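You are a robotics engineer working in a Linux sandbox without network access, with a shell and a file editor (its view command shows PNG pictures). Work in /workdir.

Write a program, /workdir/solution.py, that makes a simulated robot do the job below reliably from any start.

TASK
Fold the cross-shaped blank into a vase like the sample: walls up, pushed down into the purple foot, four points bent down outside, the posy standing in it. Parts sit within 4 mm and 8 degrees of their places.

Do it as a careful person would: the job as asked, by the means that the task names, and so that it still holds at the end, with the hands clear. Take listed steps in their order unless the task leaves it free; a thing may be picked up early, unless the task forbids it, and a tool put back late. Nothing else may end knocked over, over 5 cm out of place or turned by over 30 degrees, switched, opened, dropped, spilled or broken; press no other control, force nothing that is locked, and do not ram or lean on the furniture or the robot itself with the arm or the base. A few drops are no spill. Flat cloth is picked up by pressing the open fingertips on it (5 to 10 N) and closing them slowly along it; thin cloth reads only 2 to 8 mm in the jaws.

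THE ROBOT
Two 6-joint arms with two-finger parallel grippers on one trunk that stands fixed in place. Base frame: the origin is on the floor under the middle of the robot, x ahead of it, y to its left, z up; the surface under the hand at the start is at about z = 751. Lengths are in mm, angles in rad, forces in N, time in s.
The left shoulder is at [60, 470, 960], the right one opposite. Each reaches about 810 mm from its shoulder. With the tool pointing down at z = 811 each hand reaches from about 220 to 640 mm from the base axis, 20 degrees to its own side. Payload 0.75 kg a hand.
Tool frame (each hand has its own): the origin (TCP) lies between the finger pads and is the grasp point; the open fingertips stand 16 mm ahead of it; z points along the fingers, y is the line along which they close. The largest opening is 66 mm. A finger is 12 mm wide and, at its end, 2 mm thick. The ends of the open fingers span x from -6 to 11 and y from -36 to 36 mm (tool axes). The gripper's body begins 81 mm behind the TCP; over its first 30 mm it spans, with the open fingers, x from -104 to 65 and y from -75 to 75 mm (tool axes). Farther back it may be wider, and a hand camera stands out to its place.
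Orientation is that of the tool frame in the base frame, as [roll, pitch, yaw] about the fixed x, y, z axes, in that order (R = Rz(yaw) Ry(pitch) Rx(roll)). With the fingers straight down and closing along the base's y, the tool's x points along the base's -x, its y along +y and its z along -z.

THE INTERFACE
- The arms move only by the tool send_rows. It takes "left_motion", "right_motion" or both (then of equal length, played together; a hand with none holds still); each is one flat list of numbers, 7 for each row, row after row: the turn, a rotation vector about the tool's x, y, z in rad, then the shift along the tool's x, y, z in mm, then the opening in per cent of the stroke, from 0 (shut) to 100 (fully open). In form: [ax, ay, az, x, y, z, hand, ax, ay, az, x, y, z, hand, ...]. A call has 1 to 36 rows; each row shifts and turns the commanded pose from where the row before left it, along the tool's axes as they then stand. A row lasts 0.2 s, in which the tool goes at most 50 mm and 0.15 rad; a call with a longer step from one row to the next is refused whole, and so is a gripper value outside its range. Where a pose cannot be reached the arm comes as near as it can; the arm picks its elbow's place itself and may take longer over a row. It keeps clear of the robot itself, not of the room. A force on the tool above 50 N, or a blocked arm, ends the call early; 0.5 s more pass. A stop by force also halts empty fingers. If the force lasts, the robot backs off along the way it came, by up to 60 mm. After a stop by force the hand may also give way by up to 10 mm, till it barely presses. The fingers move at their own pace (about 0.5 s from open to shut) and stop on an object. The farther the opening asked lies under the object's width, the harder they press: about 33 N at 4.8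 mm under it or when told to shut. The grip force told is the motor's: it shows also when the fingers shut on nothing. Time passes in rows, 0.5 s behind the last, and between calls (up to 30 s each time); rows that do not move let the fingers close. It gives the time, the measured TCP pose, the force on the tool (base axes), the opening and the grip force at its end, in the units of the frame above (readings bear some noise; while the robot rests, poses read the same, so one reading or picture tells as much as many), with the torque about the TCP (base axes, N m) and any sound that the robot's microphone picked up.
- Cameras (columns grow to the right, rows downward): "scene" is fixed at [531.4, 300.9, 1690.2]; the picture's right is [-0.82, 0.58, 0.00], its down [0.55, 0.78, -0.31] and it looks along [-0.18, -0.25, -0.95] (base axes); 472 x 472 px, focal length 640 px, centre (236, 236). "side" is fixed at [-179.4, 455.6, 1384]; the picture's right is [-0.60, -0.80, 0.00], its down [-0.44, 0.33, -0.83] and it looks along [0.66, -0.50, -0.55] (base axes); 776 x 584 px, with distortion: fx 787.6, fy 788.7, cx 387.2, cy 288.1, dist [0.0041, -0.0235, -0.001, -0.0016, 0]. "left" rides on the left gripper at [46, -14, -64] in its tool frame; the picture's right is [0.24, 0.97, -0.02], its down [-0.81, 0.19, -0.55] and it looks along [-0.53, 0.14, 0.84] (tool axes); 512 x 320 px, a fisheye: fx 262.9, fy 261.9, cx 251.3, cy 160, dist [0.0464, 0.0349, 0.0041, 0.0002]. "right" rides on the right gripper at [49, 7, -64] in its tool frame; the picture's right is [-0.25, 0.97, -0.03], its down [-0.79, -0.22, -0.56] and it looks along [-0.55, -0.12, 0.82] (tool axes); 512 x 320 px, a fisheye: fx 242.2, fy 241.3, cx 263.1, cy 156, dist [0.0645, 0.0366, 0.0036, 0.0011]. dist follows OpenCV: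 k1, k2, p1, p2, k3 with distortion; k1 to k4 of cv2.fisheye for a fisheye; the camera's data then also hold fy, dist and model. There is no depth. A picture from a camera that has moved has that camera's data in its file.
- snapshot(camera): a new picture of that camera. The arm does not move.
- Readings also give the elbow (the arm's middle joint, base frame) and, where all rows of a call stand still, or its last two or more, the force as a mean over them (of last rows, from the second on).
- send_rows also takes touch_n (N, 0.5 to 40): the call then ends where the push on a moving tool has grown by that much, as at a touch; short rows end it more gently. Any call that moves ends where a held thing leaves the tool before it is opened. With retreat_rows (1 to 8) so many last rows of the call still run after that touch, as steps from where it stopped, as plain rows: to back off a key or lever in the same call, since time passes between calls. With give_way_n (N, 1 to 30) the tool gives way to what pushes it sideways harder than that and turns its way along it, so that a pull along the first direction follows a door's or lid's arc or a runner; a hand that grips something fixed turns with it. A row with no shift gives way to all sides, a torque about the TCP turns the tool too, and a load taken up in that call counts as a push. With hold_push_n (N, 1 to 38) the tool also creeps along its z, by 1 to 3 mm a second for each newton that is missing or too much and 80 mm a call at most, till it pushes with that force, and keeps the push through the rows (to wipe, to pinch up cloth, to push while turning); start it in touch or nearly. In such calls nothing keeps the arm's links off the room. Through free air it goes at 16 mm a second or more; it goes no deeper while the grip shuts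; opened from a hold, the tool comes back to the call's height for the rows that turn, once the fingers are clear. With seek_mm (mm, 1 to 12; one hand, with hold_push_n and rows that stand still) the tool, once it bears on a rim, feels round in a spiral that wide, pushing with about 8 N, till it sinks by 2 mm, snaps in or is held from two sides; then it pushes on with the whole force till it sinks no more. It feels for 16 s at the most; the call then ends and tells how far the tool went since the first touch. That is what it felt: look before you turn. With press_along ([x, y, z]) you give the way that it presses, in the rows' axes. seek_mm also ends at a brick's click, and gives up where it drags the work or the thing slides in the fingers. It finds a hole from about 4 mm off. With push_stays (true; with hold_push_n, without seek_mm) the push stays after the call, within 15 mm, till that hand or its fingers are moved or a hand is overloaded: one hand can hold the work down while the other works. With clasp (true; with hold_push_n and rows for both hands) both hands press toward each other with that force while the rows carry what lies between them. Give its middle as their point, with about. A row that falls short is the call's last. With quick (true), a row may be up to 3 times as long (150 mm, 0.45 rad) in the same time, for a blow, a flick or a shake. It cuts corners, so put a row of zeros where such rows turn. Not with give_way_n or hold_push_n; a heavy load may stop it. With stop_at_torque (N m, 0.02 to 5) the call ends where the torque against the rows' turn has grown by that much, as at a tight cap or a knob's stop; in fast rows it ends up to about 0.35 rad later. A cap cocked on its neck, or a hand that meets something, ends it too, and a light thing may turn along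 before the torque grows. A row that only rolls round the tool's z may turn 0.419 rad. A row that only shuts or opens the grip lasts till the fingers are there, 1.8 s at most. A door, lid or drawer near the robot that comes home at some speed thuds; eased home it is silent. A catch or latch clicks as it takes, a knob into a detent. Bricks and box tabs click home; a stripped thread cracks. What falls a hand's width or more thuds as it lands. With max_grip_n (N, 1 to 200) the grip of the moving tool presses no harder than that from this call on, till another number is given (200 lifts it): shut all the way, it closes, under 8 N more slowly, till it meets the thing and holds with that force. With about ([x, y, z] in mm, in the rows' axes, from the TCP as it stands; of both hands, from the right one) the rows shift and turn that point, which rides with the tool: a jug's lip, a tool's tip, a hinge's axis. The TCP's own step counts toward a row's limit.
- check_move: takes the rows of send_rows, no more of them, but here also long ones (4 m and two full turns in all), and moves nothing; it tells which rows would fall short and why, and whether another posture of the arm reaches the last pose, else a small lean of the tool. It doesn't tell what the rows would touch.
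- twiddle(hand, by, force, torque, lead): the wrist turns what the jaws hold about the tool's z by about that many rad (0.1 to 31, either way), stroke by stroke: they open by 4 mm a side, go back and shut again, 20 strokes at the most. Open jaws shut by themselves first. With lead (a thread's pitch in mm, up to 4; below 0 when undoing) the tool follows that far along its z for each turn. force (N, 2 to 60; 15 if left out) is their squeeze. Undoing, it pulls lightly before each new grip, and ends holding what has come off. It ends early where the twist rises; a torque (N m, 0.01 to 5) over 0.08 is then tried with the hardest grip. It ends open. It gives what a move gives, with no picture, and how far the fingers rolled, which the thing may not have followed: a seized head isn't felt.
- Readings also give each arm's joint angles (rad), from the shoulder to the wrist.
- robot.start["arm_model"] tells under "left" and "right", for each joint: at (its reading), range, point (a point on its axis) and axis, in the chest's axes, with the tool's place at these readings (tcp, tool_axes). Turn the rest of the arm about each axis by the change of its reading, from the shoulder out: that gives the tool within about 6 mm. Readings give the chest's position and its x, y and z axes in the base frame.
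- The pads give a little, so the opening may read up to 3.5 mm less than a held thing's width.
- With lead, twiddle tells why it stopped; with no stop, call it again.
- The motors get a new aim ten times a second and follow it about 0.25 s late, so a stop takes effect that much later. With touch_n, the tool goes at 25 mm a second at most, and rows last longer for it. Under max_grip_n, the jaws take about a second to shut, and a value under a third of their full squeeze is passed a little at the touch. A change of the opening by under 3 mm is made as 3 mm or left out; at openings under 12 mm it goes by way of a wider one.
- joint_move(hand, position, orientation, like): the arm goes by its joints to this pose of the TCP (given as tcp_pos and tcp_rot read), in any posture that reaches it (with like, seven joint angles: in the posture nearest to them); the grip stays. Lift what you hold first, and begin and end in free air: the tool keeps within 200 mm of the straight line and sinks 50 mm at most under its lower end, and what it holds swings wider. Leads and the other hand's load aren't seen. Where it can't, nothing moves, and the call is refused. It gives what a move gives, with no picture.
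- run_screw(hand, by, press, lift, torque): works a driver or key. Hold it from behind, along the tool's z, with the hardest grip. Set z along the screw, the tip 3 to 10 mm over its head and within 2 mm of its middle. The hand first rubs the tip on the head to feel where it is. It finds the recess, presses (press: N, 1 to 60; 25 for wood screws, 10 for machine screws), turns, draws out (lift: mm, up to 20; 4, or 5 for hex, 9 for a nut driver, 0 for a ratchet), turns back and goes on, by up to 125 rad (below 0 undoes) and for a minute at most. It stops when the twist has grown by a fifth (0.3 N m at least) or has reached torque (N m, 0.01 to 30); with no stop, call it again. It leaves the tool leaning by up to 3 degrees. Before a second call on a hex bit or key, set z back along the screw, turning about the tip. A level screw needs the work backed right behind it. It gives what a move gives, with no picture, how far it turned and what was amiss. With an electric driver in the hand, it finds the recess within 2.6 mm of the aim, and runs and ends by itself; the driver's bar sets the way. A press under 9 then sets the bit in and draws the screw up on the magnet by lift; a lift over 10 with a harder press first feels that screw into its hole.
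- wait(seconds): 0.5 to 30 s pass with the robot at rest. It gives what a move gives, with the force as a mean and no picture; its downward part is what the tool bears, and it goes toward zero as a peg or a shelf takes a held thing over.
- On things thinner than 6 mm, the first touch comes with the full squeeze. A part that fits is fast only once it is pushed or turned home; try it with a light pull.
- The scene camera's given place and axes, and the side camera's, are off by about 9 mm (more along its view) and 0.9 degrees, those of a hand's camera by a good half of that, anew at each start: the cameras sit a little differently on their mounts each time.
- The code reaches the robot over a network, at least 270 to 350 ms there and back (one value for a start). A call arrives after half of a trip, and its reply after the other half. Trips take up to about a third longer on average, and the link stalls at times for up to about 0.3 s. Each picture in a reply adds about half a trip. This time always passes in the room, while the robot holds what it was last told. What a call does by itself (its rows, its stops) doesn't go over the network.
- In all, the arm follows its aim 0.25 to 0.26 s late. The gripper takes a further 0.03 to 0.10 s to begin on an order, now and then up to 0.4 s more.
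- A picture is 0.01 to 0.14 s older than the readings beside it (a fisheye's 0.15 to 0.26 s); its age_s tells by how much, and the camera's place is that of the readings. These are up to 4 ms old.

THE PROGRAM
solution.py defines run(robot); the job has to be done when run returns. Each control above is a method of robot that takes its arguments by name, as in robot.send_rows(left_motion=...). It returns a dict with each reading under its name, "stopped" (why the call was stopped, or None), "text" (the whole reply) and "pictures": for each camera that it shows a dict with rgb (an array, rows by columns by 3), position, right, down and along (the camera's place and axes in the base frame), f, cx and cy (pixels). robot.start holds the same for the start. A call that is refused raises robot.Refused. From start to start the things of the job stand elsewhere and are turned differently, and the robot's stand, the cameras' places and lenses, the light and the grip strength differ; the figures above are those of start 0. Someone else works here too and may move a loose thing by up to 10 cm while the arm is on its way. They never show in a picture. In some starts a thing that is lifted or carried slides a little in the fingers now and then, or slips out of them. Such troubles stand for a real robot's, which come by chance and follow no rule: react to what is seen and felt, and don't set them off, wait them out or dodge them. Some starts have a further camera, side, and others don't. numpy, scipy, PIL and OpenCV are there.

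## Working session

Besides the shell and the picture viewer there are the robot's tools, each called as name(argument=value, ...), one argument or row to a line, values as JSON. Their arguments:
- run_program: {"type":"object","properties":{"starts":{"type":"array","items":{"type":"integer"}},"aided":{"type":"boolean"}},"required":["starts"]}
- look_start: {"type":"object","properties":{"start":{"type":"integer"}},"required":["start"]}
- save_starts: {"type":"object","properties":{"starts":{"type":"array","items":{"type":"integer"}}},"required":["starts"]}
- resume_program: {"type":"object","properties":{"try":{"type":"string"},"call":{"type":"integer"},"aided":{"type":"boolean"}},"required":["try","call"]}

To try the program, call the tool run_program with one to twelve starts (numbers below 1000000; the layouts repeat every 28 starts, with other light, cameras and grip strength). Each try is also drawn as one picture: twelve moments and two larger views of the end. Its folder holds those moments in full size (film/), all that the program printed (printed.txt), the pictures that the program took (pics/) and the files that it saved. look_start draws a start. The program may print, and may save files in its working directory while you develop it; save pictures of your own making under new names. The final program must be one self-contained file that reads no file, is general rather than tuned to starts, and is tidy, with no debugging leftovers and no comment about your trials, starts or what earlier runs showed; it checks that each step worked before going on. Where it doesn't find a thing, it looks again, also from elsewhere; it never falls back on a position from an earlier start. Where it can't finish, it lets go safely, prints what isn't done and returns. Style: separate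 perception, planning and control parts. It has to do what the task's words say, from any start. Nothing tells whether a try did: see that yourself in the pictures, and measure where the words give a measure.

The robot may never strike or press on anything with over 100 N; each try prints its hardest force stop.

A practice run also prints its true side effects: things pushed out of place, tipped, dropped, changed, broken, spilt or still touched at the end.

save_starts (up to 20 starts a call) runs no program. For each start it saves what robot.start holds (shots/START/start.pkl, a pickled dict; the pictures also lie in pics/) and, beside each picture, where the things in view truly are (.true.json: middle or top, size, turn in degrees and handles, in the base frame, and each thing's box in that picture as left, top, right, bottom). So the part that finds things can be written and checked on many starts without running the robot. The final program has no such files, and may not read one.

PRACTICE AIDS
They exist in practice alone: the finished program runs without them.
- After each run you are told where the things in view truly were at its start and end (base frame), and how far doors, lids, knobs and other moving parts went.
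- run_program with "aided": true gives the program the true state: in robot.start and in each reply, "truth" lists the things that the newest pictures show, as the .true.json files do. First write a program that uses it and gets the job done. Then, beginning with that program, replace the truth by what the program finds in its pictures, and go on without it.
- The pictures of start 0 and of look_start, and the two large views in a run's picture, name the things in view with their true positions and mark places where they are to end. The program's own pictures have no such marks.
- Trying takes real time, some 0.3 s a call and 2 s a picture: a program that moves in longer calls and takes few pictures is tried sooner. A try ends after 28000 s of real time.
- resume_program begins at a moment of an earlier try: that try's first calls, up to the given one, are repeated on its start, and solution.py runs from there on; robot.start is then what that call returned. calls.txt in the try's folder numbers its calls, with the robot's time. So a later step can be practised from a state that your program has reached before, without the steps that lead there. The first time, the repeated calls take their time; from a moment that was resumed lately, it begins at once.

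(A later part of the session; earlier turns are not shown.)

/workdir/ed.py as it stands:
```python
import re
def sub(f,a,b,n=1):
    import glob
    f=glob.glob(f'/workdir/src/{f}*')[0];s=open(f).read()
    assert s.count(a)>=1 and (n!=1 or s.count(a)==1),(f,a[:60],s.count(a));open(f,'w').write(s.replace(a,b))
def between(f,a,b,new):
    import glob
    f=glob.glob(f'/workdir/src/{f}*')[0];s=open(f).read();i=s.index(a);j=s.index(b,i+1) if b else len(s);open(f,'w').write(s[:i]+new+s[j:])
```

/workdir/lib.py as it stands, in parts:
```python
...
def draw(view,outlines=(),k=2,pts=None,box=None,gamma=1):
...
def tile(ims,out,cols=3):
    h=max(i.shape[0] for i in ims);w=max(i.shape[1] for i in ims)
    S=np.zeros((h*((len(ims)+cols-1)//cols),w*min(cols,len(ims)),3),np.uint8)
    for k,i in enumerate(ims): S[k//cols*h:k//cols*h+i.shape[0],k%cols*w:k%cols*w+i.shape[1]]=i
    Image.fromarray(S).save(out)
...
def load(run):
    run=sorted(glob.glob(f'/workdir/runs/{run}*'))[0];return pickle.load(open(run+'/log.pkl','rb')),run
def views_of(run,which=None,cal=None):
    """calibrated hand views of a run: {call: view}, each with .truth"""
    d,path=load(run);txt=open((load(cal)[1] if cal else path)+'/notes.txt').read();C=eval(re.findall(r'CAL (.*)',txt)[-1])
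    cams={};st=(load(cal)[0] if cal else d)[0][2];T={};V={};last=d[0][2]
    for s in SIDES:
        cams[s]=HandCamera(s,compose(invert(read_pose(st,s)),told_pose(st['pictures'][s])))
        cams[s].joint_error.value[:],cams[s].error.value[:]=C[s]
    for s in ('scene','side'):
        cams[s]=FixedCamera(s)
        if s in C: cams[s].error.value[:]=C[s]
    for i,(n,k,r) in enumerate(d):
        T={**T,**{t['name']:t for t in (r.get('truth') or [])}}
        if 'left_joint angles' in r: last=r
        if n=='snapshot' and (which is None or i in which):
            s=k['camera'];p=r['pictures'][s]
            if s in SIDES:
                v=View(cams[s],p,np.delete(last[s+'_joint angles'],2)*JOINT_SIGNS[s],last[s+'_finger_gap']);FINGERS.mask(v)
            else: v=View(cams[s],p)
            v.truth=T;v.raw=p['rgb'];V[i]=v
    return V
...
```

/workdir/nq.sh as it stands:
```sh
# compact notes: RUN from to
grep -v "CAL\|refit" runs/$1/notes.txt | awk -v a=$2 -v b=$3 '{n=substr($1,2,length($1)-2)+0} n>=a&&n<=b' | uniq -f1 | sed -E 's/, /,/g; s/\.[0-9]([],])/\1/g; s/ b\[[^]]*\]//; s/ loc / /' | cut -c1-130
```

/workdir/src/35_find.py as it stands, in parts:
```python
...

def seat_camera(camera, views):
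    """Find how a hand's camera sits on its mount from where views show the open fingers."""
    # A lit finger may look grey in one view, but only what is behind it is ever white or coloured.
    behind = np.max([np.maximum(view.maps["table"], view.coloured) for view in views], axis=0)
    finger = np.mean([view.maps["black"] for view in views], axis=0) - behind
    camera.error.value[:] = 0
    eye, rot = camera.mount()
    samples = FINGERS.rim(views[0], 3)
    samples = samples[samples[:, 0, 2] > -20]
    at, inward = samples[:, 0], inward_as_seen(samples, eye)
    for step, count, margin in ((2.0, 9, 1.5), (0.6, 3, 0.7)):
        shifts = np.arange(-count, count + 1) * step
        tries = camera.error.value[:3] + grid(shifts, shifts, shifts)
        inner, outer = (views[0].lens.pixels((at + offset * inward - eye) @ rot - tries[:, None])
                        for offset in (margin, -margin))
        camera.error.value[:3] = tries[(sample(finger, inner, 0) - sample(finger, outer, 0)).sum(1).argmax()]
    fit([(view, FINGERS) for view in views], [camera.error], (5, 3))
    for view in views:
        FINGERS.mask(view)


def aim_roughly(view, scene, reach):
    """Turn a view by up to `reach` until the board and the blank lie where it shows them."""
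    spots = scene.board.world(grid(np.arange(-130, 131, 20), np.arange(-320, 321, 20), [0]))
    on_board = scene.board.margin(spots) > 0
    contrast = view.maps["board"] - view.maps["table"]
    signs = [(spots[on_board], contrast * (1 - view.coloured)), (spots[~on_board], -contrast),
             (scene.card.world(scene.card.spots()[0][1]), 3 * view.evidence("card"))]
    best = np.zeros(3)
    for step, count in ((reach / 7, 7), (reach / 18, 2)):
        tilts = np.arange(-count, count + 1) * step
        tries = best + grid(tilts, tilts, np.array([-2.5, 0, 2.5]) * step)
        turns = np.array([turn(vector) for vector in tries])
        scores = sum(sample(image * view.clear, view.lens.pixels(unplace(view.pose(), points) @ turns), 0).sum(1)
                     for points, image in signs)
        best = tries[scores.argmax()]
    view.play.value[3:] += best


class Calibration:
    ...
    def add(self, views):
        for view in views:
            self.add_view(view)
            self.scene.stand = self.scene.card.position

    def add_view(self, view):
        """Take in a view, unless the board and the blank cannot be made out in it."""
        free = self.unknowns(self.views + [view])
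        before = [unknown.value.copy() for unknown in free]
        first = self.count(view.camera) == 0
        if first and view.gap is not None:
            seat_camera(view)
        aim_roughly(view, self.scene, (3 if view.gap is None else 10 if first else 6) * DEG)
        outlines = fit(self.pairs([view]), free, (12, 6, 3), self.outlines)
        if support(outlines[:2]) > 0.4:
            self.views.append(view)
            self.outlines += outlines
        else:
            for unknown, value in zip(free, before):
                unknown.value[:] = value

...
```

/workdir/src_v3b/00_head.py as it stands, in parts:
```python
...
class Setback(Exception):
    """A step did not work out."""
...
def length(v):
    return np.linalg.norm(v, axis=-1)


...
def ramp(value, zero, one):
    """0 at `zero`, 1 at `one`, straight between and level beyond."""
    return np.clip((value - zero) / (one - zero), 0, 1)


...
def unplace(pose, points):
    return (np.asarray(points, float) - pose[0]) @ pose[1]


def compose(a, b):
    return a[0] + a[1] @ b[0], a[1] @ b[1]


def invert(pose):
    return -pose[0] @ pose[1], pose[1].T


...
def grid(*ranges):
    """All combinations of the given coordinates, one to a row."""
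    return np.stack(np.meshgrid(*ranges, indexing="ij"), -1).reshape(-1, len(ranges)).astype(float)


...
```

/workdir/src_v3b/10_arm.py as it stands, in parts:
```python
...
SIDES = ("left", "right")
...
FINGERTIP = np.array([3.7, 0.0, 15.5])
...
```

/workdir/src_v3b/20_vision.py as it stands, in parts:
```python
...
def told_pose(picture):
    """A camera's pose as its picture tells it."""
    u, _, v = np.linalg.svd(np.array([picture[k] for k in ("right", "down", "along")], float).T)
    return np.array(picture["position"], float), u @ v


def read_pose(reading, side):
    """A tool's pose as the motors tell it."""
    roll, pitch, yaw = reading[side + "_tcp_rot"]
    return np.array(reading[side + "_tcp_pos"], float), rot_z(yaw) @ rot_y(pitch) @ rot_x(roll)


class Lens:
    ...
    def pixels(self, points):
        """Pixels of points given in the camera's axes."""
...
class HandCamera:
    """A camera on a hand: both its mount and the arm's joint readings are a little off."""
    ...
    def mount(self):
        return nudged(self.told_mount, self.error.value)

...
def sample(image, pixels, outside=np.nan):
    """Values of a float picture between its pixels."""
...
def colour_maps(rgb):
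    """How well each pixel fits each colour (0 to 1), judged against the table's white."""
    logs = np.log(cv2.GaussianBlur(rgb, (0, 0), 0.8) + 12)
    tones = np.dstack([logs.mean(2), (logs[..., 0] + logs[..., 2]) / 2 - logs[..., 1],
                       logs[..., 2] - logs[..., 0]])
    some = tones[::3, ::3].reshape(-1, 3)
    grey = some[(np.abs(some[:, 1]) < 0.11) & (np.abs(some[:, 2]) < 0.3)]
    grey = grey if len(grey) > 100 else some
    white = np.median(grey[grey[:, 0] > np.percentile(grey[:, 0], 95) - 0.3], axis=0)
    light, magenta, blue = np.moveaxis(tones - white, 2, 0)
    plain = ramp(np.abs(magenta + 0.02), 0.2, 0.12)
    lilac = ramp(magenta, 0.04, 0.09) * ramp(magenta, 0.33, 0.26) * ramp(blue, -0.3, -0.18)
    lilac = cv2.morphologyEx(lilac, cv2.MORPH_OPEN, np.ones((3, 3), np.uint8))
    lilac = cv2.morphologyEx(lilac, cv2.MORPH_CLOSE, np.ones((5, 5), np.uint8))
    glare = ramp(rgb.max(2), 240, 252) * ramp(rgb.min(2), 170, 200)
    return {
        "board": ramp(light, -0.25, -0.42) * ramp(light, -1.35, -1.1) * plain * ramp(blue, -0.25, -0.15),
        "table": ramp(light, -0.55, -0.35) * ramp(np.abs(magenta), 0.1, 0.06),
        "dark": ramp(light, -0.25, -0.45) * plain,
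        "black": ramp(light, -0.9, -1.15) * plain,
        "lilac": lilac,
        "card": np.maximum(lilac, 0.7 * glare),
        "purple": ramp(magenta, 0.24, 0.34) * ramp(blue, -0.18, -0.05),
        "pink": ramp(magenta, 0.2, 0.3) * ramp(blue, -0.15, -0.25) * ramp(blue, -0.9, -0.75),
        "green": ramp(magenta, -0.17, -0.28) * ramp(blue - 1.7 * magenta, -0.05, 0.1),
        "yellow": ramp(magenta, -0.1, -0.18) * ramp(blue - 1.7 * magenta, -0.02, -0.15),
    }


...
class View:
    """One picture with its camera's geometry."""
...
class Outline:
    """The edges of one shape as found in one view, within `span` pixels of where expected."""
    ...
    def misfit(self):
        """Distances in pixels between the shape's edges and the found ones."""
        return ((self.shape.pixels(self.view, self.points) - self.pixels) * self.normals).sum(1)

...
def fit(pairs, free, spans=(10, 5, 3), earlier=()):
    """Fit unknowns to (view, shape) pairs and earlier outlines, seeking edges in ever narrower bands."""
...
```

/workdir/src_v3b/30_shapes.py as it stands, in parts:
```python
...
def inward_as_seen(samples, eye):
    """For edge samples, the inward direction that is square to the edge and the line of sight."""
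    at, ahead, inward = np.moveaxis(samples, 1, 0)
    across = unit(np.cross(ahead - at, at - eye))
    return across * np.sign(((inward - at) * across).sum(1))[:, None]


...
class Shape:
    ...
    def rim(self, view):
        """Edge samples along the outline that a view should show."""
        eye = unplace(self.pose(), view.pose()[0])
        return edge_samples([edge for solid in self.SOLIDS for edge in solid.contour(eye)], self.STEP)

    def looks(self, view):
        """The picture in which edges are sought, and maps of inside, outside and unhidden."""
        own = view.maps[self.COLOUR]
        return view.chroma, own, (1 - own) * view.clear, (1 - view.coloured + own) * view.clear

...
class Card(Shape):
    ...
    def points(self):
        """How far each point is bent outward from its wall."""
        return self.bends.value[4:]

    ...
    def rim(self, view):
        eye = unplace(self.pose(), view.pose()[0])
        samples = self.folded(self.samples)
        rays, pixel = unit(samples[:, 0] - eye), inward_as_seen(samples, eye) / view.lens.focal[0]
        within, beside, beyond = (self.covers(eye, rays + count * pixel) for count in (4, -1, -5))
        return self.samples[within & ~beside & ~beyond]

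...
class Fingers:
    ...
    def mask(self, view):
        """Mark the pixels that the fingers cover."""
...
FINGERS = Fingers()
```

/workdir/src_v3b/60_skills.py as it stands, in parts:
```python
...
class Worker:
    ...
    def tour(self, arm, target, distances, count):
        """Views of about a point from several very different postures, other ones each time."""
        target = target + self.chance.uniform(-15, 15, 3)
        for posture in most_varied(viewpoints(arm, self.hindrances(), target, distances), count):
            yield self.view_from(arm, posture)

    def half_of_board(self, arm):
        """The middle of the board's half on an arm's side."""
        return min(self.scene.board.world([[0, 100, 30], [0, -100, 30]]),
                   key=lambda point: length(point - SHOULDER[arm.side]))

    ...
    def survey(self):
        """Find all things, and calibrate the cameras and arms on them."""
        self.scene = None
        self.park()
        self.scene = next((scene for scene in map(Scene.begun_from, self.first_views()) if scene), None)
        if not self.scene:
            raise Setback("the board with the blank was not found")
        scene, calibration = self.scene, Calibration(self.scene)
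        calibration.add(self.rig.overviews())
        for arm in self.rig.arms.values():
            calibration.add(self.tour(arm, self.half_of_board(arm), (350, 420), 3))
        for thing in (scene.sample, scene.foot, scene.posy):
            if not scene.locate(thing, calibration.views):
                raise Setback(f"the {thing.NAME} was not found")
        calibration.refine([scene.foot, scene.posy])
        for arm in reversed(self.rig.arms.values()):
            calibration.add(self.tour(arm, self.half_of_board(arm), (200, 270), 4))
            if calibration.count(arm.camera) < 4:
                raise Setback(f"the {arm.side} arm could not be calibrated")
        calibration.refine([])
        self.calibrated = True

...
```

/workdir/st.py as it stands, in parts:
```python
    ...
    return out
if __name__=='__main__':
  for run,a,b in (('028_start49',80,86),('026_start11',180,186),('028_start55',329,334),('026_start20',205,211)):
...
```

View /workdir/v/a.png

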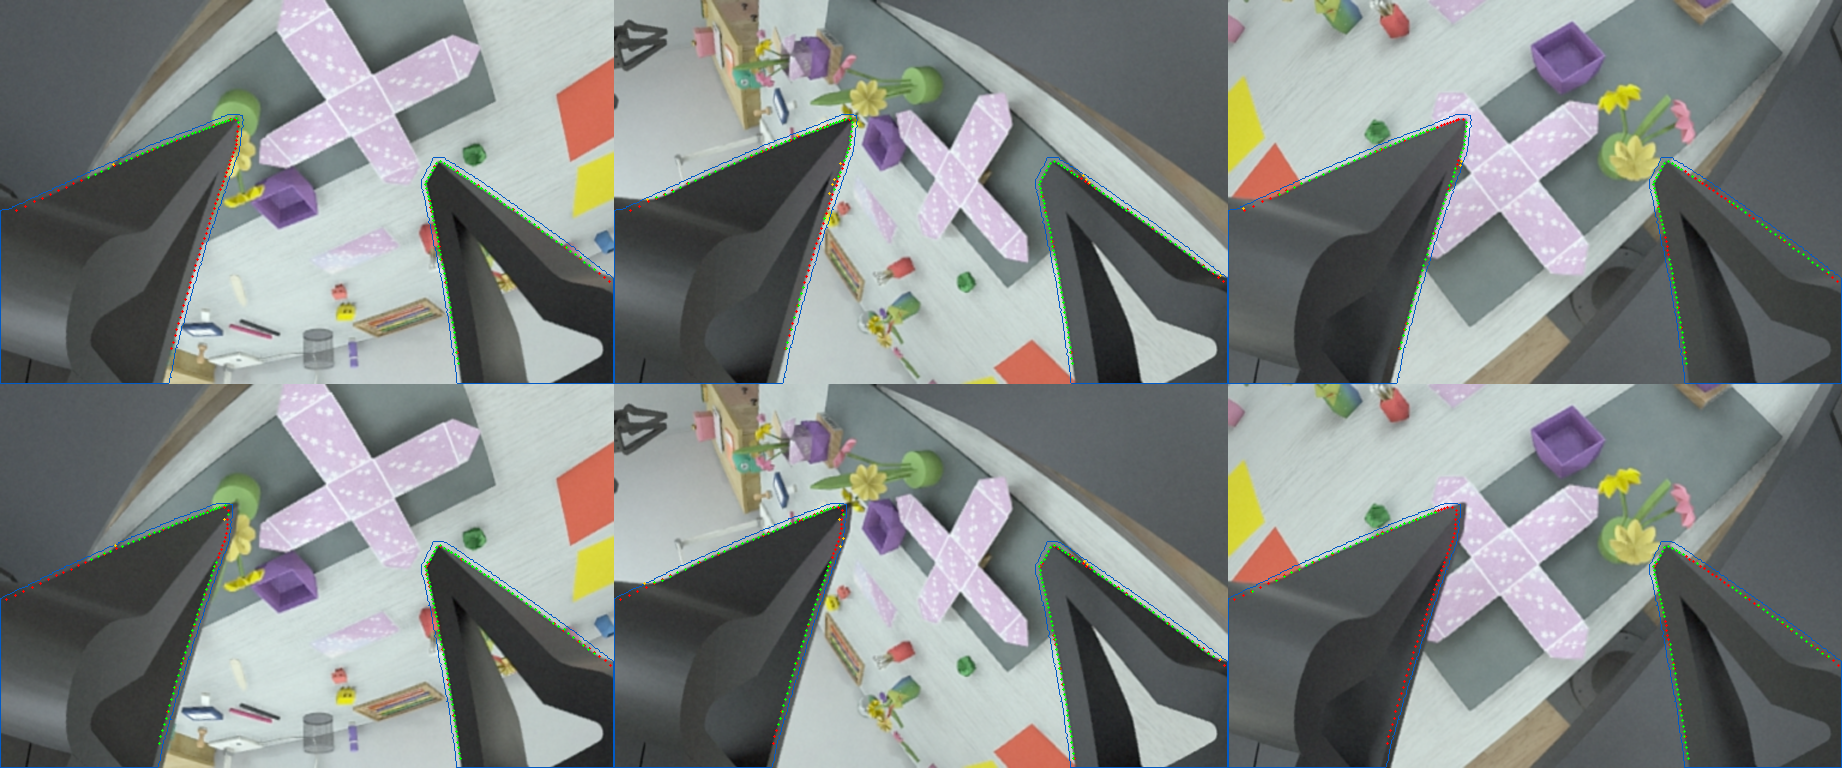

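```bash
cd /workdir && python - <<'E'
from ed import *
between('35','def seat_camera(','def aim_roughly','''def seat_camera(camera, views):
    """Find how a hand's camera sits on its mount from where views show the open fingers."""
    backdrop = np.mean([FINGERS.backdrop(view) for view in views], axis=0)
    camera.error.value[:] = 0
    eye, rot = camera.mount()
    samples = FINGERS.rim(views[0], 3)
    samples = samples[samples[:, 0, 2] > -20]
    at, inward = samples[:, 0], inward_as_seen(samples, eye)
    for step, count, margin in ((2.0, 10, 1.5), (0.6, 3, 0.7)):
        shifts = np.arange(-count, count + 1) * step
        tries = camera.error.value[:3] + grid(shifts, shifts, shifts)
        inner, outer = (views[0].lens.pixels((at + offset * inward - eye) @ rot - tries[:, None])
                        for offset in (margin, -margin))
        camera.error.value[:3] = tries[(sample(backdrop, outer, 0) - sample(backdrop, inner, 0)).sum(1).argmax()]
    fit([(view, FINGERS) for view in views], [camera.error], (5, 3))
    for view in views:
        FINGERS.mask(view)


''')
sub('30','''    def looks(self, view):
        return view.rgb, view.maps["black"], 1 - view.maps["black"], np.ones_like(view.clear)
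''','''    def backdrop(self, view):
        """Where a view surely shows no finger: lit fingers may look grey, but neither white nor coloured."""
        return np.maximum(view.maps["table"], view.coloured)

    def looks(self, view):
        return view.rgb, 1 - self.backdrop(view), self.backdrop(view), np.ones_like(view.clear)
''')
E
cat > t9.py <<'E'
from lib import *
import os
def pics_of(run,side,n=7):
    num=run.split('start')[-1]
    st=pickle.load(open(run+'/log.pkl','rb'))[0][2] if os.path.exists(run+'/log.pkl') else pickle.load(open(f'shots/{num}/start.pkl','rb'))
    cam=HandCamera(side,compose(invert(read_pose(st,side)),told_pose(st['pictures'][side])))
    V=[]
    for f in sorted(glob.glob(run+f'/pics/[0-9][0-9][0-9]_{side}.png'))[1:n+1]:
        p=json.load(open(f[:-4]+'.json'));p['rgb']=np.array(Image.open(f).convert('RGB'))
        V.append(View(cam,p,None,66.0))
    return cam,V
def coverage(V):
    O=[Outline(v,FINGERS,3) for v in V]
    m=np.concatenate([o.points[np.abs(o.misfit())<1.2] for o in O])
    return len(np.unique(m,axis=0))/len(O[0].expected)
if __name__=='__main__':
  for run in sorted(sum((glob.glob('runs/'+a+'*') for a in sys.argv[1:]),[])):
    o=run[5:].replace('_start',' ').ljust(10)
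    for s in SIDES:
        cam,V=pics_of(run,s);E=[];S=[]
        for vs in (V,V[:3],V[3:6],V[4:],V[:1]):
            seat_camera(cam,vs);E.append(unplace(cam.mount(),FINGERTIP));S.append(coverage(vs))
            if vs is V: e=cam.error.value.copy()
        o+=f" | c{S[0]:.2f} c3 {S[1]:.2f} d "+' '.join(f'{length(x-E[0]):.1f}' for x in E[1:])
        if os.path.exists(run+'/notes.txt'):
            cam.error.value[:]=eval(re.findall(r'CAL (.*)',open(run+'/notes.txt').read())[-1])[s][1]
            o+=' old '+str((unplace(cam.mount(),FINGERTIP)-E[0]).round(1).tolist()).replace(', ',' ')
    print(o,flush=True)
E
python t9.py 026 028 031 032 034 > /tmp/o1.txt 2>&1 & python t9.py 035 036 038 039 > /tmp/o2.txt 2>&1; wait; cat /tmp/o1.txt /tmp/o2.txt
```

```text
026 11     | c0.97 c3 0.92 d 0.1 9.6 9.6 0.1 old [0.0 0.0 -0.2] | c1.00 c3 0.90 d 0.0 0.1 0.0 0.1 old [0.0 -0.0 -0.1]
026 16     | c0.48 c3 0.92 d 11.1 3.3 3.4 11.2 old [1.7 -3.9 10.5] | c0.99 c3 0.85 d 0.1 0.0 0.1 0.2 old [-0.0 -0.0 0.2]
026 20     | c0.97 c3 0.80 d 0.0 0.0 19.9 15.5 old [-0.0 -0.0 0.0] | c0.95 c3 0.94 d 0.0 0.1 0.0 0.1 old [0.0 -0.0 0.0]
026 3      | c1.00 c3 0.99 d 0.0 1.9 1.6 0.1 old [-0.0 -0.0 0.1] | c0.96 c3 0.93 d 0.0 0.0 0.1 0.1 old [-0.0 0.0 -0.0]
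026 6      | c0.97 c3 0.88 d 0.0 9.7 0.0 0.1 old [0.0 -0.1 0.1] | c0.98 c3 0.92 d 0.0 0.0 0.0 0.0 old [0.0 -0.0 0.0]
026 8      | c0.73 c3 0.81 d 8.4 14.0 0.1 13.4 old [2.3 -2.0 8.1] | c0.97 c3 0.92 d 0.1 0.2 0.1 0.1 old [-0.0 -0.0 0.1]
028 3      | c1.00 c3 0.98 d 0.1 0.2 0.1 0.1 old [-0.0 -0.0 0.0] | c0.99 c3 0.93 d 0.0 0.0 0.0 0.0 old [-0.0 0.0 0.0]
028 30     | c0.99 c3 0.96 d 0.0 0.1 0.0 0.1 old [0.1 -0.1 0.2] | c1.00 c3 0.96 d 0.1 0.0 0.1 8.9 old [0.0 -0.1 0.2]
028 37     | c0.95 c3 0.90 d 0.0 2.6 0.1 0.1 old [0.0 0.0 0.0] | c0.97 c3 0.93 d 0.1 0.1 0.1 0.1 old [0.0 -0.1 0.1]
028 44     | c0.97 c3 0.93 d 0.1 7.0 0.4 0.1 old [-0.0 0.0 -0.1] | c0.98 c3 0.95 d 0.0 0.0 0.0 0.1 old [-0.0 0.0 -0.1]
028 49     | c0.98 c3 0.95 d 0.0 0.0 0.1 0.1 old [-0.0 -0.1 0.3] | c0.96 c3 0.84 d 0.0 0.0 0.1 0.1 old [-0.0 0.0 0.1]
028 55     | c0.77 c3 0.91 d 7.5 7.6 0.1 0.3 old [2.8 -1.5 6.6] | c0.97 c3 0.95 d 0.1 0.0 22.0 0.0 old [0.0 -0.0 -0.1]
031 29     | c0.72 c3 0.60 d 7.6 0.1 0.1 9.7 old [2.6 -2.4 9.0] | c0.98 c3 0.89 d 0.0 0.1 0.0 0.1 old [-0.0 0.0 -0.0]
031 43     | c0.98 c3 0.96 d 0.1 7.9 7.9 0.1 old [0.0 -0.0 -0.1] | c0.98 c3 0.95 d 0.1 0.0 0.1 0.1 old [-0.0 0.0 -0.1]
031 46     | c0.99 c3 0.88 d 0.1 0.1 4.5 0.0 old [-0.0 -0.0 0.0] | c0.99 c3 0.93 d 0.0 0.0 0.1 0.1 old [-0.0 -0.0 0.1]
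031 47     | c0.97 c3 0.95 d 0.1 0.1 0.1 0.1 old [0.0 -0.0 0.1] | c0.99 c3 0.97 d 0.0 0.0 0.1 17.4 old [-0.0 -0.0 0.1]
031 51     | c0.98 c3 0.97 d 0.1 0.1 0.0 0.2 old [0.0 -0.0 0.1] | c0.98 c3 0.92 d 0.1 0.2 0.2 0.2 old [-0.0 -0.1 0.1]
031 52     | c0.95 c3 0.86 d 0.0 4.5 4.3 0.0 old [-0.0 -0.0 -0.0] | c0.98 c3 0.97 d 0.0 0.0 0.1 0.1 old [-0.0 0.0 0.0]
031 53     | c0.78 c3 0.85 d 8.0 0.0 0.3 4.5 old [2.9 -2.1 7.3] | c0.98 c3 0.98 d 0.1 0.1 0.1 11.4 old [0.0 0.0 0.0]
031 83     | c0.95 c3 0.80 d 0.0 8.6 0.1 6.2 old [0.0 0.0 -0.0] | c0.98 c3 0.93 d 0.1 0.1 19.2 0.1 old [-0.0 -0.0 0.0]
032 111    | c0.97 c3 0.94 d 0.0 1.2 0.1 0.1 old [0.0 -0.0 -0.2] | c0.97 c3 0.94 d 0.0 0.0 0.1 0.0 old [-0.0 -0.1 -0.1]
032 32     | c0.74 c3 0.63 d 5.2 0.0 0.1 4.8 old [2.7 -2.6 7.8] | c1.00 c3 0.88 d 0.1 0.0 0.0 0.1 old [-0.0 -0.0 -0.0]
032 38     | c0.96 c3 0.88 d 0.0 7.1 7.1 0.2 old [0.0 -0.1 0.1] | c0.99 c3 0.92 d 0.1 0.0 0.0 0.1 old [-0.0 -0.0 0.1]
032 40     | c0.98 c3 0.93 d 0.0 7.3 0.0 0.1 old [-0.0 -0.0 0.1] | c0.89 c3 0.82 d 0.1 0.1 11.7 0.6 old [-0.0 0.0 0.0]
032 48     | c0.96 c3 0.90 d 0.0 26.5 19.7 0.0 old [0.0 -0.1 0.2] | c0.97 c3 0.96 d 0.0 0.0 0.1 0.1 old [-0.0 -0.0 0.2]
034 139    | c0.96 c3 0.89 d 0.0 11.2 6.5 3.3 old [-0.0 0.0 -0.0] | c0.96 c3 0.92 d 0.1 0.1 0.1 0.0 old [-0.0 -0.0 0.1]
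034 167    | c0.95 c3 0.90 d 0.0 0.0 0.1 0.2 old [0.0 -0.0 0.2] | c0.97 c3 0.86 d 0.1 0.1 0.1 0.1 old [-0.0 -0.1 0.2]
034 195    | c0.99 c3 0.89 d 0.1 0.1 0.0 0.0 old [-0.0 0.0 -0.2] | c0.95 c3 0.83 d 0.1 0.1 0.2 0.1 old [-0.0 -0.0 -0.1]
034 58     | c0.90 c3 0.87 d 0.0 0.0 5.4 17.5 old [0.0 -0.1 0.0] | c0.96 c3 0.91 d 0.0 0.0 0.1 0.1 old [-0.0 -0.0 0.1]
034 76     | c0.92 c3 0.79 d 0.0 0.0 0.0 0.2 old [-0.0 -0.0 -0.0] | c0.97 c3 0.94 d 0.0 1.2 1.5 0.3 old [0.0 0.0 -0.2]
035 104    | c0.97 c3 0.92 d 0.1 9.3 0.1 21.2 old [-0.0 -0.1 0.3] | c0.95 c3 0.90 d 0.0 0.1 0.1 16.6 old [-0.0 -0.1 0.3]
035 391    | c0.93 c3 0.88 d 0.1 0.1 6.9 0.1 old [0.0 -0.0 -0.1] | c0.97 c3 0.92 d 0.0 0.0 0.0 0.1 old [0.0 -0.0 -0.1]
035 57     | c0.97 c3 0.87 d 0.1 0.1 6.3 0.1 old [-0.0 -0.0 -0.1] | c0.96 c3 0.94 d 0.1 0.1 0.1 0.1 old [-0.0 -0.0 -0.1]
035 62     | c0.93 c3 0.82 d 0.1 31.1 0.1 0.2 old [0.0 -0.1 0.1] | c0.97 c3 0.95 d 0.0 0.1 0.1 0.1 old [-0.0 0.0 -0.0]
035 65     | c0.82 c3 0.77 d 7.5 0.2 7.5 10.0 old [3.2 -1.9 6.8] | c0.97 c3 0.95 d 0.1 0.1 0.1 0.1 old [-0.0 -0.1 0.2]
035 72     | c0.97 c3 0.94 d 0.0 4.7 4.7 0.0 old [-2.1 1.2 -4.2] | c0.98 c3 0.95 d 0.1 0.1 0.1 0.1 old [0.0 -0.0 0.0]
035 77     | c0.98 c3 0.92 d 0.0 0.0 0.0 0.3 old [0.0 -0.0 -0.1] | c0.99 c3 0.87 d 0.0 0.0 0.0 0.0 old [-0.0 0.1 -0.2]
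035 86     | c0.98 c3 0.98 d 0.0 0.0 0.0 0.1 old [0.0 -0.0 0.1] | c0.96 c3 0.87 d 0.0 0.0 0.1 0.1 old [-0.0 -0.0 0.0]
036 10022  | c0.98 c3 0.76 d 0.1 6.3 0.0 0.1 | c0.98 c3 0.94 d 0.0 0.0 0.1 0.0
036 1008   | c0.92 c3 0.87 d 0.1 6.2 6.4 0.1 | c0.98 c3 0.86 d 0.0 0.0 0.0 0.1
036 11016  | c0.98 c3 0.91 d 0.0 0.0 0.0 2.3 | c0.97 c3 0.89 d 0.0 0.0 0.0 8.1
036 12015  | c0.54 c3 0.83 d 20.3 0.1 14.0 20.5 | c1.00 c3 0.96 d 0.1 0.1 0.1 0.0
036 2020   | c0.98 c3 0.96 d 0.1 15.9 14.3 0.2 | c0.99 c3 0.99 d 0.1 0.0 0.2 0.0
036 3029   | c0.98 c3 0.91 d 0.0 0.0 0.0 0.3 | c0.97 c3 0.94 d 0.0 0.1 4.7 5.6
036 4011   | c1.00 c3 1.00 d 0.0 0.1 0.0 0.1 | c0.98 c3 0.94 d 0.0 0.0 0.1 0.0
036 5022   | c0.98 c3 0.93 d 0.0 0.0 4.9 0.1 | c0.99 c3 0.83 d 0.1 0.1 0.0 0.0
036 6033   | c0.99 c3 0.98 d 0.0 0.1 0.0 0.1 | c0.98 c3 0.97 d 0.0 0.0 0.1 0.1
036 7014   | c0.98 c3 0.95 d 0.1 2.6 2.9 0.1 | c0.98 c3 0.87 d 0.0 0.0 0.1 0.1
036 8025   | c0.98 c3 0.98 d 0.0 0.1 0.2 0.1 | c0.96 c3 0.89 d 0.2 0.1 0.1 0.1
036 9038   | c0.98 c3 0.94 d 0.0 3.0 0.0 0.2 | c0.98 c3 0.95 d 0.0 0.0 0.1 0.1
038 112018 | c1.00 c3 0.88 d 0.1 0.1 0.0 0.4 | c0.96 c3 0.89 d 0.1 0.0 0.0 0.1
038 126019 | c0.77 c3 0.88 d 7.8 0.2 0.2 7.8 | c1.00 c3 0.87 d 0.0 0.1 0.0 16.6
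038 14001  | c0.97 c3 0.78 d 0.1 0.1 7.0 0.1 | c0.97 c3 0.92 d 0.0 0.0 0.1 0.1
038 140021 | c0.98 c3 0.87 d 0.0 0.2 0.0 0.1 | c0.98 c3 0.85 d 0.0 0.0 0.2 0.1
038 154024 | c0.98 c3 0.95 d 0.0 1.1 0.0 2.1 | c0.98 c3 0.93 d 0.0 0.0 0.0 0.0
038 168027 | c0.97 c3 0.93 d 0.1 20.2 0.0 7.3 | c0.97 c3 0.91 d 0.1 0.1 0.2 0.1
038 28002  | c0.97 c3 0.93 d 0.0 0.0 0.0 0.1 | c1.00 c3 0.94 d 0.0 0.0 0.0 0.1
038 42008  | c0.98 c3 0.97 d 0.0 0.1 0.0 0.1 | c0.98 c3 0.97 d 0.0 0.0 0.0 0.1
038 56009  | c1.00 c3 0.95 d 0.0 0.0 0.0 0.1 | c0.98 c3 0.93 d 0.1 0.2 0.2 0.3
038 70011  | c0.97 c3 0.92 d 0.0 0.0 12.7 0.1 | c0.98 c3 0.76 d 0.0 0.0 0.0 0.1
038 84015  | c0.99 c3 0.99 d 0.0 0.1 0.1 0.0 | c0.98 c3 0.86 d 0.0 0.0 0.1 0.0
038 98016  | c0.96 c3 0.92 d 0.0 7.6 7.5 20.8 | c0.89 c3 0.83 d 0.0 14.4 0.2 0.0
039 11016  | c0.98 c3 0.92 d 0.0 0.0 0.0 1.4 old [-0.0 -0.0 0.1] | c0.97 c3 0.90 d 0.0 0.0 0.0 8.0 old [-0.0 0.0 -0.0]
039 126019 | c0.96 c3 0.87 d 0.1 8.1 8.1 0.1 old [0.0 0.0 -0.2] | c0.99 c3 0.85 d 0.0 0.1 0.0 0.1 old [-3.7 6.8 -13.6]
039 154024 | c0.98 c3 0.94 d 0.0 10.1 0.0 0.1 old [-0.0 -0.0 0.1] | c0.98 c3 0.94 d 0.0 0.1 0.2 0.1 old [-0.0 0.0 0.0]
039 42008  | c0.98 c3 0.96 d 0.0 0.1 0.1 0.2 old [-0.0 -0.0 0.0] | c0.98 c3 0.96 d 0.0 0.0 0.0 0.1 old [0.0 -0.0 0.1]
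```

```bash
cd /workdir && cat > t10.py <<'E'
from t9 import *
ims=[]
for run in ('runs/026_start16','runs/031_start29','runs/036_start12015'):
    cam,V=pics_of(run,'left')
    g=lambda m:np.dstack([(np.clip(m,0,1)*255).astype(np.uint8)]*3)
    b=np.mean([FINGERS.backdrop(v) for v in V],0)
    ims+=[cv2.resize(i,None,fx=.75,fy=.75) for i in [V[k].rgb.astype(np.uint8) for k in (1,4,5)]+[g(b)]]
tile(ims,'v/a.png',4)
E
python t10.py
```

```text
(no output)
```

View /workdir/v/a.png

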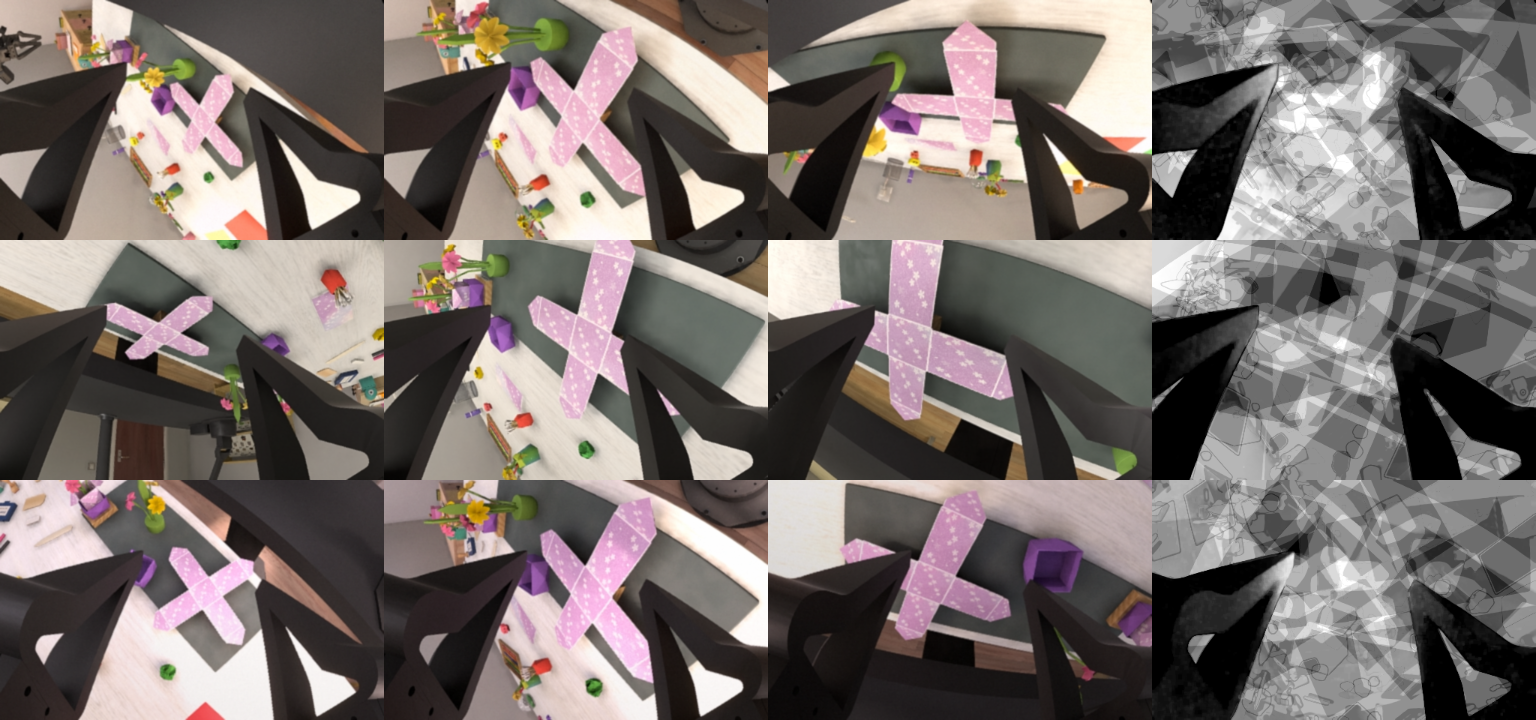

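```bash
cd /workdir && grep -n '"black"' src/*.py; python - <<'E'
from ed import *
sub('20','''        "black": ramp(light, -0.9, -1.15) * plain,
''','''        "bright": ramp(light, -0.75, -0.45),
''')
sub('30','''    def backdrop(self, view):
        """Where a view surely shows no finger: lit fingers may look grey, but neither white nor coloured."""
        return np.maximum(view.maps["table"], view.coloured)

    def looks(self, view):
        return view.rgb, 1 - self.backdrop(view), self.backdrop(view), np.ones_like(view.clear)
''','''    def looks(self, view):
        """Lit faces of the fingers look grey, so only edges against something bright count."""
        return view.rgb, 1 - view.maps["bright"], view.maps["bright"], np.ones_like(view.clear)
''')
sub('35','FINGERS.backdrop(view) for','view.maps["bright"] for')
E
sed -i 's/^    print(o,flush=True)/    print(o,flush=True)/' t9.py
python t9.py 026 028 031 032 034 > /tmp/o1.txt 2>&1 & python t9.py 035 036 038 039 > /tmp/o2.txt 2>&1; wait; cat > t11.py <<'E'
import re,sys,numpy as np
L=open('/tmp/o1.txt').readlines()+open('/tmp/o2.txt').readlines();C=[];D=[]
for l in L:
    bad=False
    for m in re.finditer(r'c([\d.]+) c3 ([\d.]+) d ([\d. ]+?)(?: old \[(.*?)\])?(?: \||$)',l.strip()):
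        d=list(map(float,m[3].split()));C.append((float(m[1]),float(m[2])));D.append(d)
        bad|=max(d[:3])>.5 or (m[4] and max(abs(float(x)) for x in m[4].split())>.6) or False
    if bad: print(l.strip())
print(len(C),np.sort(np.array(C),0)[:6].T,(np.array(D)>.5).sum(0))
E
python t11.py
```

```text
src/20_vision.py:123:        "black": ramp(light, -0.9, -1.15) * plain,
026 8      | c0.97 c3 0.81 d 0.1 0.0 0.0 0.1 old [-0.0 -0.1 0.2] | c0.97 c3 0.92 d 0.1 23.3 0.2 0.1 old [-0.0 -0.0 0.1]
028 30     | c0.99 c3 0.96 d 0.0 0.0 0.1 0.1 old [0.1 -0.1 0.2] | c1.00 c3 0.99 d 0.0 0.0 8.6 0.0 old [0.0 -0.1 0.2]
031 43     | c0.98 c3 0.96 d 0.1 0.0 0.0 0.1 old [0.0 -0.0 -0.1] | c0.96 c3 0.92 d 0.0 0.0 0.7 0.1 old [-0.0 -0.0 -0.1]
031 83     | c1.00 c3 0.94 d 0.0 0.2 1.4 0.1 old [-0.0 0.0 0.0] | c0.98 c3 0.91 d 0.1 0.1 11.0 0.1 old [-0.0 -0.0 0.0]
032 40     | c0.98 c3 0.96 d 0.0 0.0 0.0 0.1 old [-0.0 -0.0 0.1] | c0.89 c3 0.81 d 0.0 8.3 18.2 14.9 old [0.0 -0.0 0.1]
034 76     | c0.96 c3 0.79 d 0.1 0.0 0.1 0.1 old [-0.0 -0.0 0.0] | c0.72 c3 0.93 d 1.1 0.4 1.0 2.9 old [-0.5 -0.2 0.8]
035 65     | c1.00 c3 0.90 d 0.0 0.0 0.0 0.1 old [0.0 -0.1 0.3] | c0.97 c3 0.94 d 0.1 0.1 16.5 0.0 old [-0.0 -0.1 0.3]
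035 72     | c0.98 c3 0.95 d 0.0 0.0 0.0 0.1 old [-2.1 1.2 -4.1] | c0.98 c3 0.95 d 0.1 0.1 0.0 0.0 old [0.0 -0.0 0.1]
036 2020   | c0.98 c3 0.98 d 0.0 0.1 0.1 0.1 | c0.99 c3 0.98 d 0.0 0.0 2.7 0.0
036 3029   | c1.00 c3 1.00 d 0.0 0.0 0.0 2.4 | c0.93 c3 0.85 d 0.0 0.0 2.6 11.3
036 5022   | c0.98 c3 0.97 d 0.0 0.0 0.0 0.0 | c1.00 c3 0.44 d 9.6 0.0 0.0 0.1
038 112018 | c1.00 c3 0.92 d 0.1 0.1 0.0 0.7 | c0.95 c3 0.91 d 0.0 12.7 0.0 0.1
038 56009  | c1.00 c3 0.98 d 0.0 0.0 0.0 20.1 | c0.98 c3 0.95 d 0.0 15.8 7.0 0.2
038 98016  | c0.97 c3 0.91 d 0.0 0.1 0.0 19.5 | c0.88 c3 0.80 d 0.0 0.0 12.2 0.0
039 126019 | c0.98 c3 0.96 d 0.0 0.0 0.1 0.0 old [0.0 0.0 -0.2] | c0.94 c3 0.92 d 0.0 0.0 0.0 0.2 old [-3.7 6.8 -13.6]
132 [[0.72 0.88 0.89 0.89 0.9  0.93]
 [0.44 0.79 0.8  0.8  0.8  0.81]] [ 2  4 11 15]
```

```bash
cd /workdir && cat > t10.py <<'E'
from t9 import *
ims=[]
g=lambda m:np.dstack([(np.clip(m,0,1)*255).astype(np.uint8)]*3)
for run,sl in (('runs/036_start5022',slice(0,3)),('runs/034_start76',slice(0,7)),('runs/032_start40',slice(4,7))):
    cam,V=pics_of(run,'right');V=V[sl];seat_camera(cam,V);print(cam.error.value)
    b=np.mean([v.maps['bright'] for v in V],0)
    ims+=[cv2.resize(i,None,fx=.9,fy=.9) for i in [draw(v,[Outline(v,FINGERS,3)],k=1) for v in V[-3:]]+[g(b)]]
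tile(ims,'v/a.png',4)
E
python t10.py
```

```text
[-0.42 -0.47 10.95  0.01 -0.   -0.  ]
[ 0.44  2.71 -2.    0.01  0.    0.01]
[-9.55 -1.67 13.85  0.   -0.    0.01]
```

View /workdir/v/a.png

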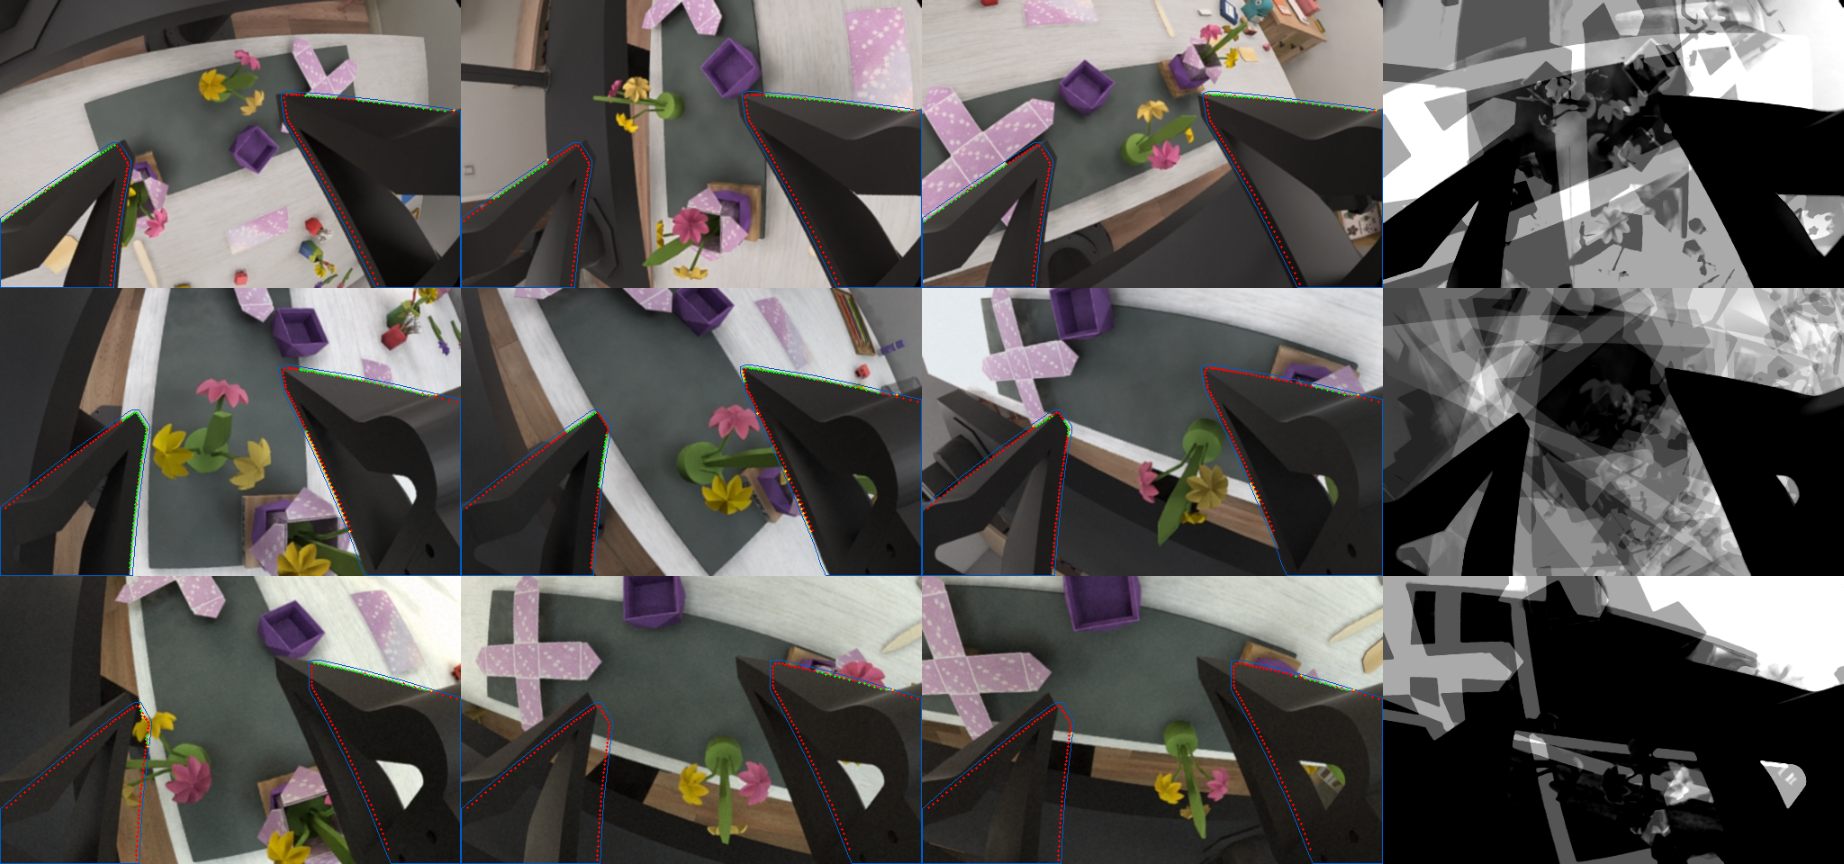

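```bash
cd /workdir && python - <<'E'
from ed import *
between('35','def seat_camera(','def aim_roughly','''def seat_camera(camera, views):
    """Find how a hand's camera sits on its mount from where views show the open fingers."""
    backdrop = np.mean([view.maps["bright"] for view in views], axis=0) ** 0.5
    camera.error.value[:] = 0
    eye, rot = camera.mount()
    samples = FINGERS.rim(views[0], 3)
    samples = samples[samples[:, 0, 2] > -20]
    at, inward = samples[:, 0], inward_as_seen(samples, eye)
    for step, margin in ((2.0, 1.5), (0.8, 0.7)):
        shifts = np.arange(-10, 11) * step
        tries = camera.error.value[:3] + grid(shifts, shifts, shifts)
        inner, outer = (views[0].lens.pixels((at + offset * inward - eye) @ rot - tries[:, None])
                        for offset in (margin, -margin))
        camera.error.value[:3] = tries[(sample(backdrop, outer, 0) - sample(backdrop, inner, 0)).sum(1).argmax()]
    fit([(view, FINGERS) for view in views], [camera.error], (10, 5, 3))
    for view in views:
        FINGERS.mask(view)


''')
E
python t9.py 026 028 031 032 034 > /tmp/o1.txt 2>&1 & python t9.py 035 036 038 039 > /tmp/o2.txt 2>&1; wait; python t11.py
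```

```text
035 72     | c0.98 c3 0.96 d 0.0 0.0 0.0 0.1 old [-2.1 1.2 -4.1] | c0.98 c3 0.95 d 0.1 0.1 0.0 0.0 old [0.0 -0.0 0.1]
039 126019 | c0.98 c3 0.97 d 0.0 0.0 0.1 0.0 old [0.0 0.0 -0.2] | c0.94 c3 0.92 d 0.0 0.0 0.0 0.4 old [-3.7 6.8 -13.6]
132 [[0.88 0.89 0.89 0.9  0.93 0.93]
 [0.78 0.8  0.8  0.8  0.81 0.81]] [ 0  0  0 14]
```

```bash
cd /workdir && python - <<'E'
from ed import *
between('35','def seat_camera(','def aim_roughly','''def seat_camera(camera, views):
    """Find how a hand's camera sits on its mount from views of the open fingers; tells whether they fit."""
    backdrop = np.sqrt(np.mean([view.maps["bright"] for view in views], axis=0))
    camera.error.value[:] = 0
    eye, rot = camera.mount()
    samples = FINGERS.rim(views[0], 3)
    samples = samples[samples[:, 0, 2] > -20]
    at, inward = samples[:, 0], inward_as_seen(samples, eye)
    for step, margin in ((2.0, 1.5), (0.8, 0.7)):
        shifts = np.arange(-10, 11) * step
        tries = camera.error.value[:3] + grid(shifts, shifts, shifts)
        inner, outer = (views[0].lens.pixels((at + offset * inward - eye) @ rot - tries[:, None])
                        for offset in (margin, -margin))
        contrasts = sample(backdrop, outer, 0) - sample(backdrop, inner, 0)
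        best = contrasts.sum(1).argmax()
        camera.error.value[:3] = tries[best]
    fit([(view, FINGERS) for view in views], [camera.error])
    for view in views:
        FINGERS.mask(view)
    return np.mean(contrasts[best] > 0.2) > 0.6


''')
sub('35','''        if first and view.gap is not None:
            seat_camera(view)
''','')
sub('60','''            calibration.add(self.tour(arm, self.half_of_board(arm), (350, 420), 3))
        for thing''','''            views = list(self.tour(arm, self.half_of_board(arm), (350, 420), 3))
            if not views or not seat_camera(arm.camera, views):
                raise Setback(f"the {arm.side} camera does not show its fingers")
            calibration.add(views)
        for thing''')
E
cat > t10.py <<'E'
from t9 import *
import lib
src=open('src/35_find.py').read();i=src.index('def seat_camera');j=src.index('def aim_roughly')
exec(src[i:j].replace(' > 0.6',''),lib.__dict__)
R=[]
for run in sorted(glob.glob('runs/03[1245689]*')):
  for s in SIDES:
    cam,V=pics_of(run,s,3);R.append(lib.seat_camera(cam,V))
print(np.sort(R)[:12],np.median(R))
E
python t10.py; bash nq.sh 039_start11016 1 30
```

```text
[0.76 0.79 0.79 0.81 0.83 0.84 0.84 0.84 0.84 0.86 0.86 0.86] 0.9655172413793104
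[20] #0 LOST 0.36 sample [0,0,0] y0 t0.0 ERR [-425,265,-752] y-5 T0
[20] SETBACK the sample was not found
```

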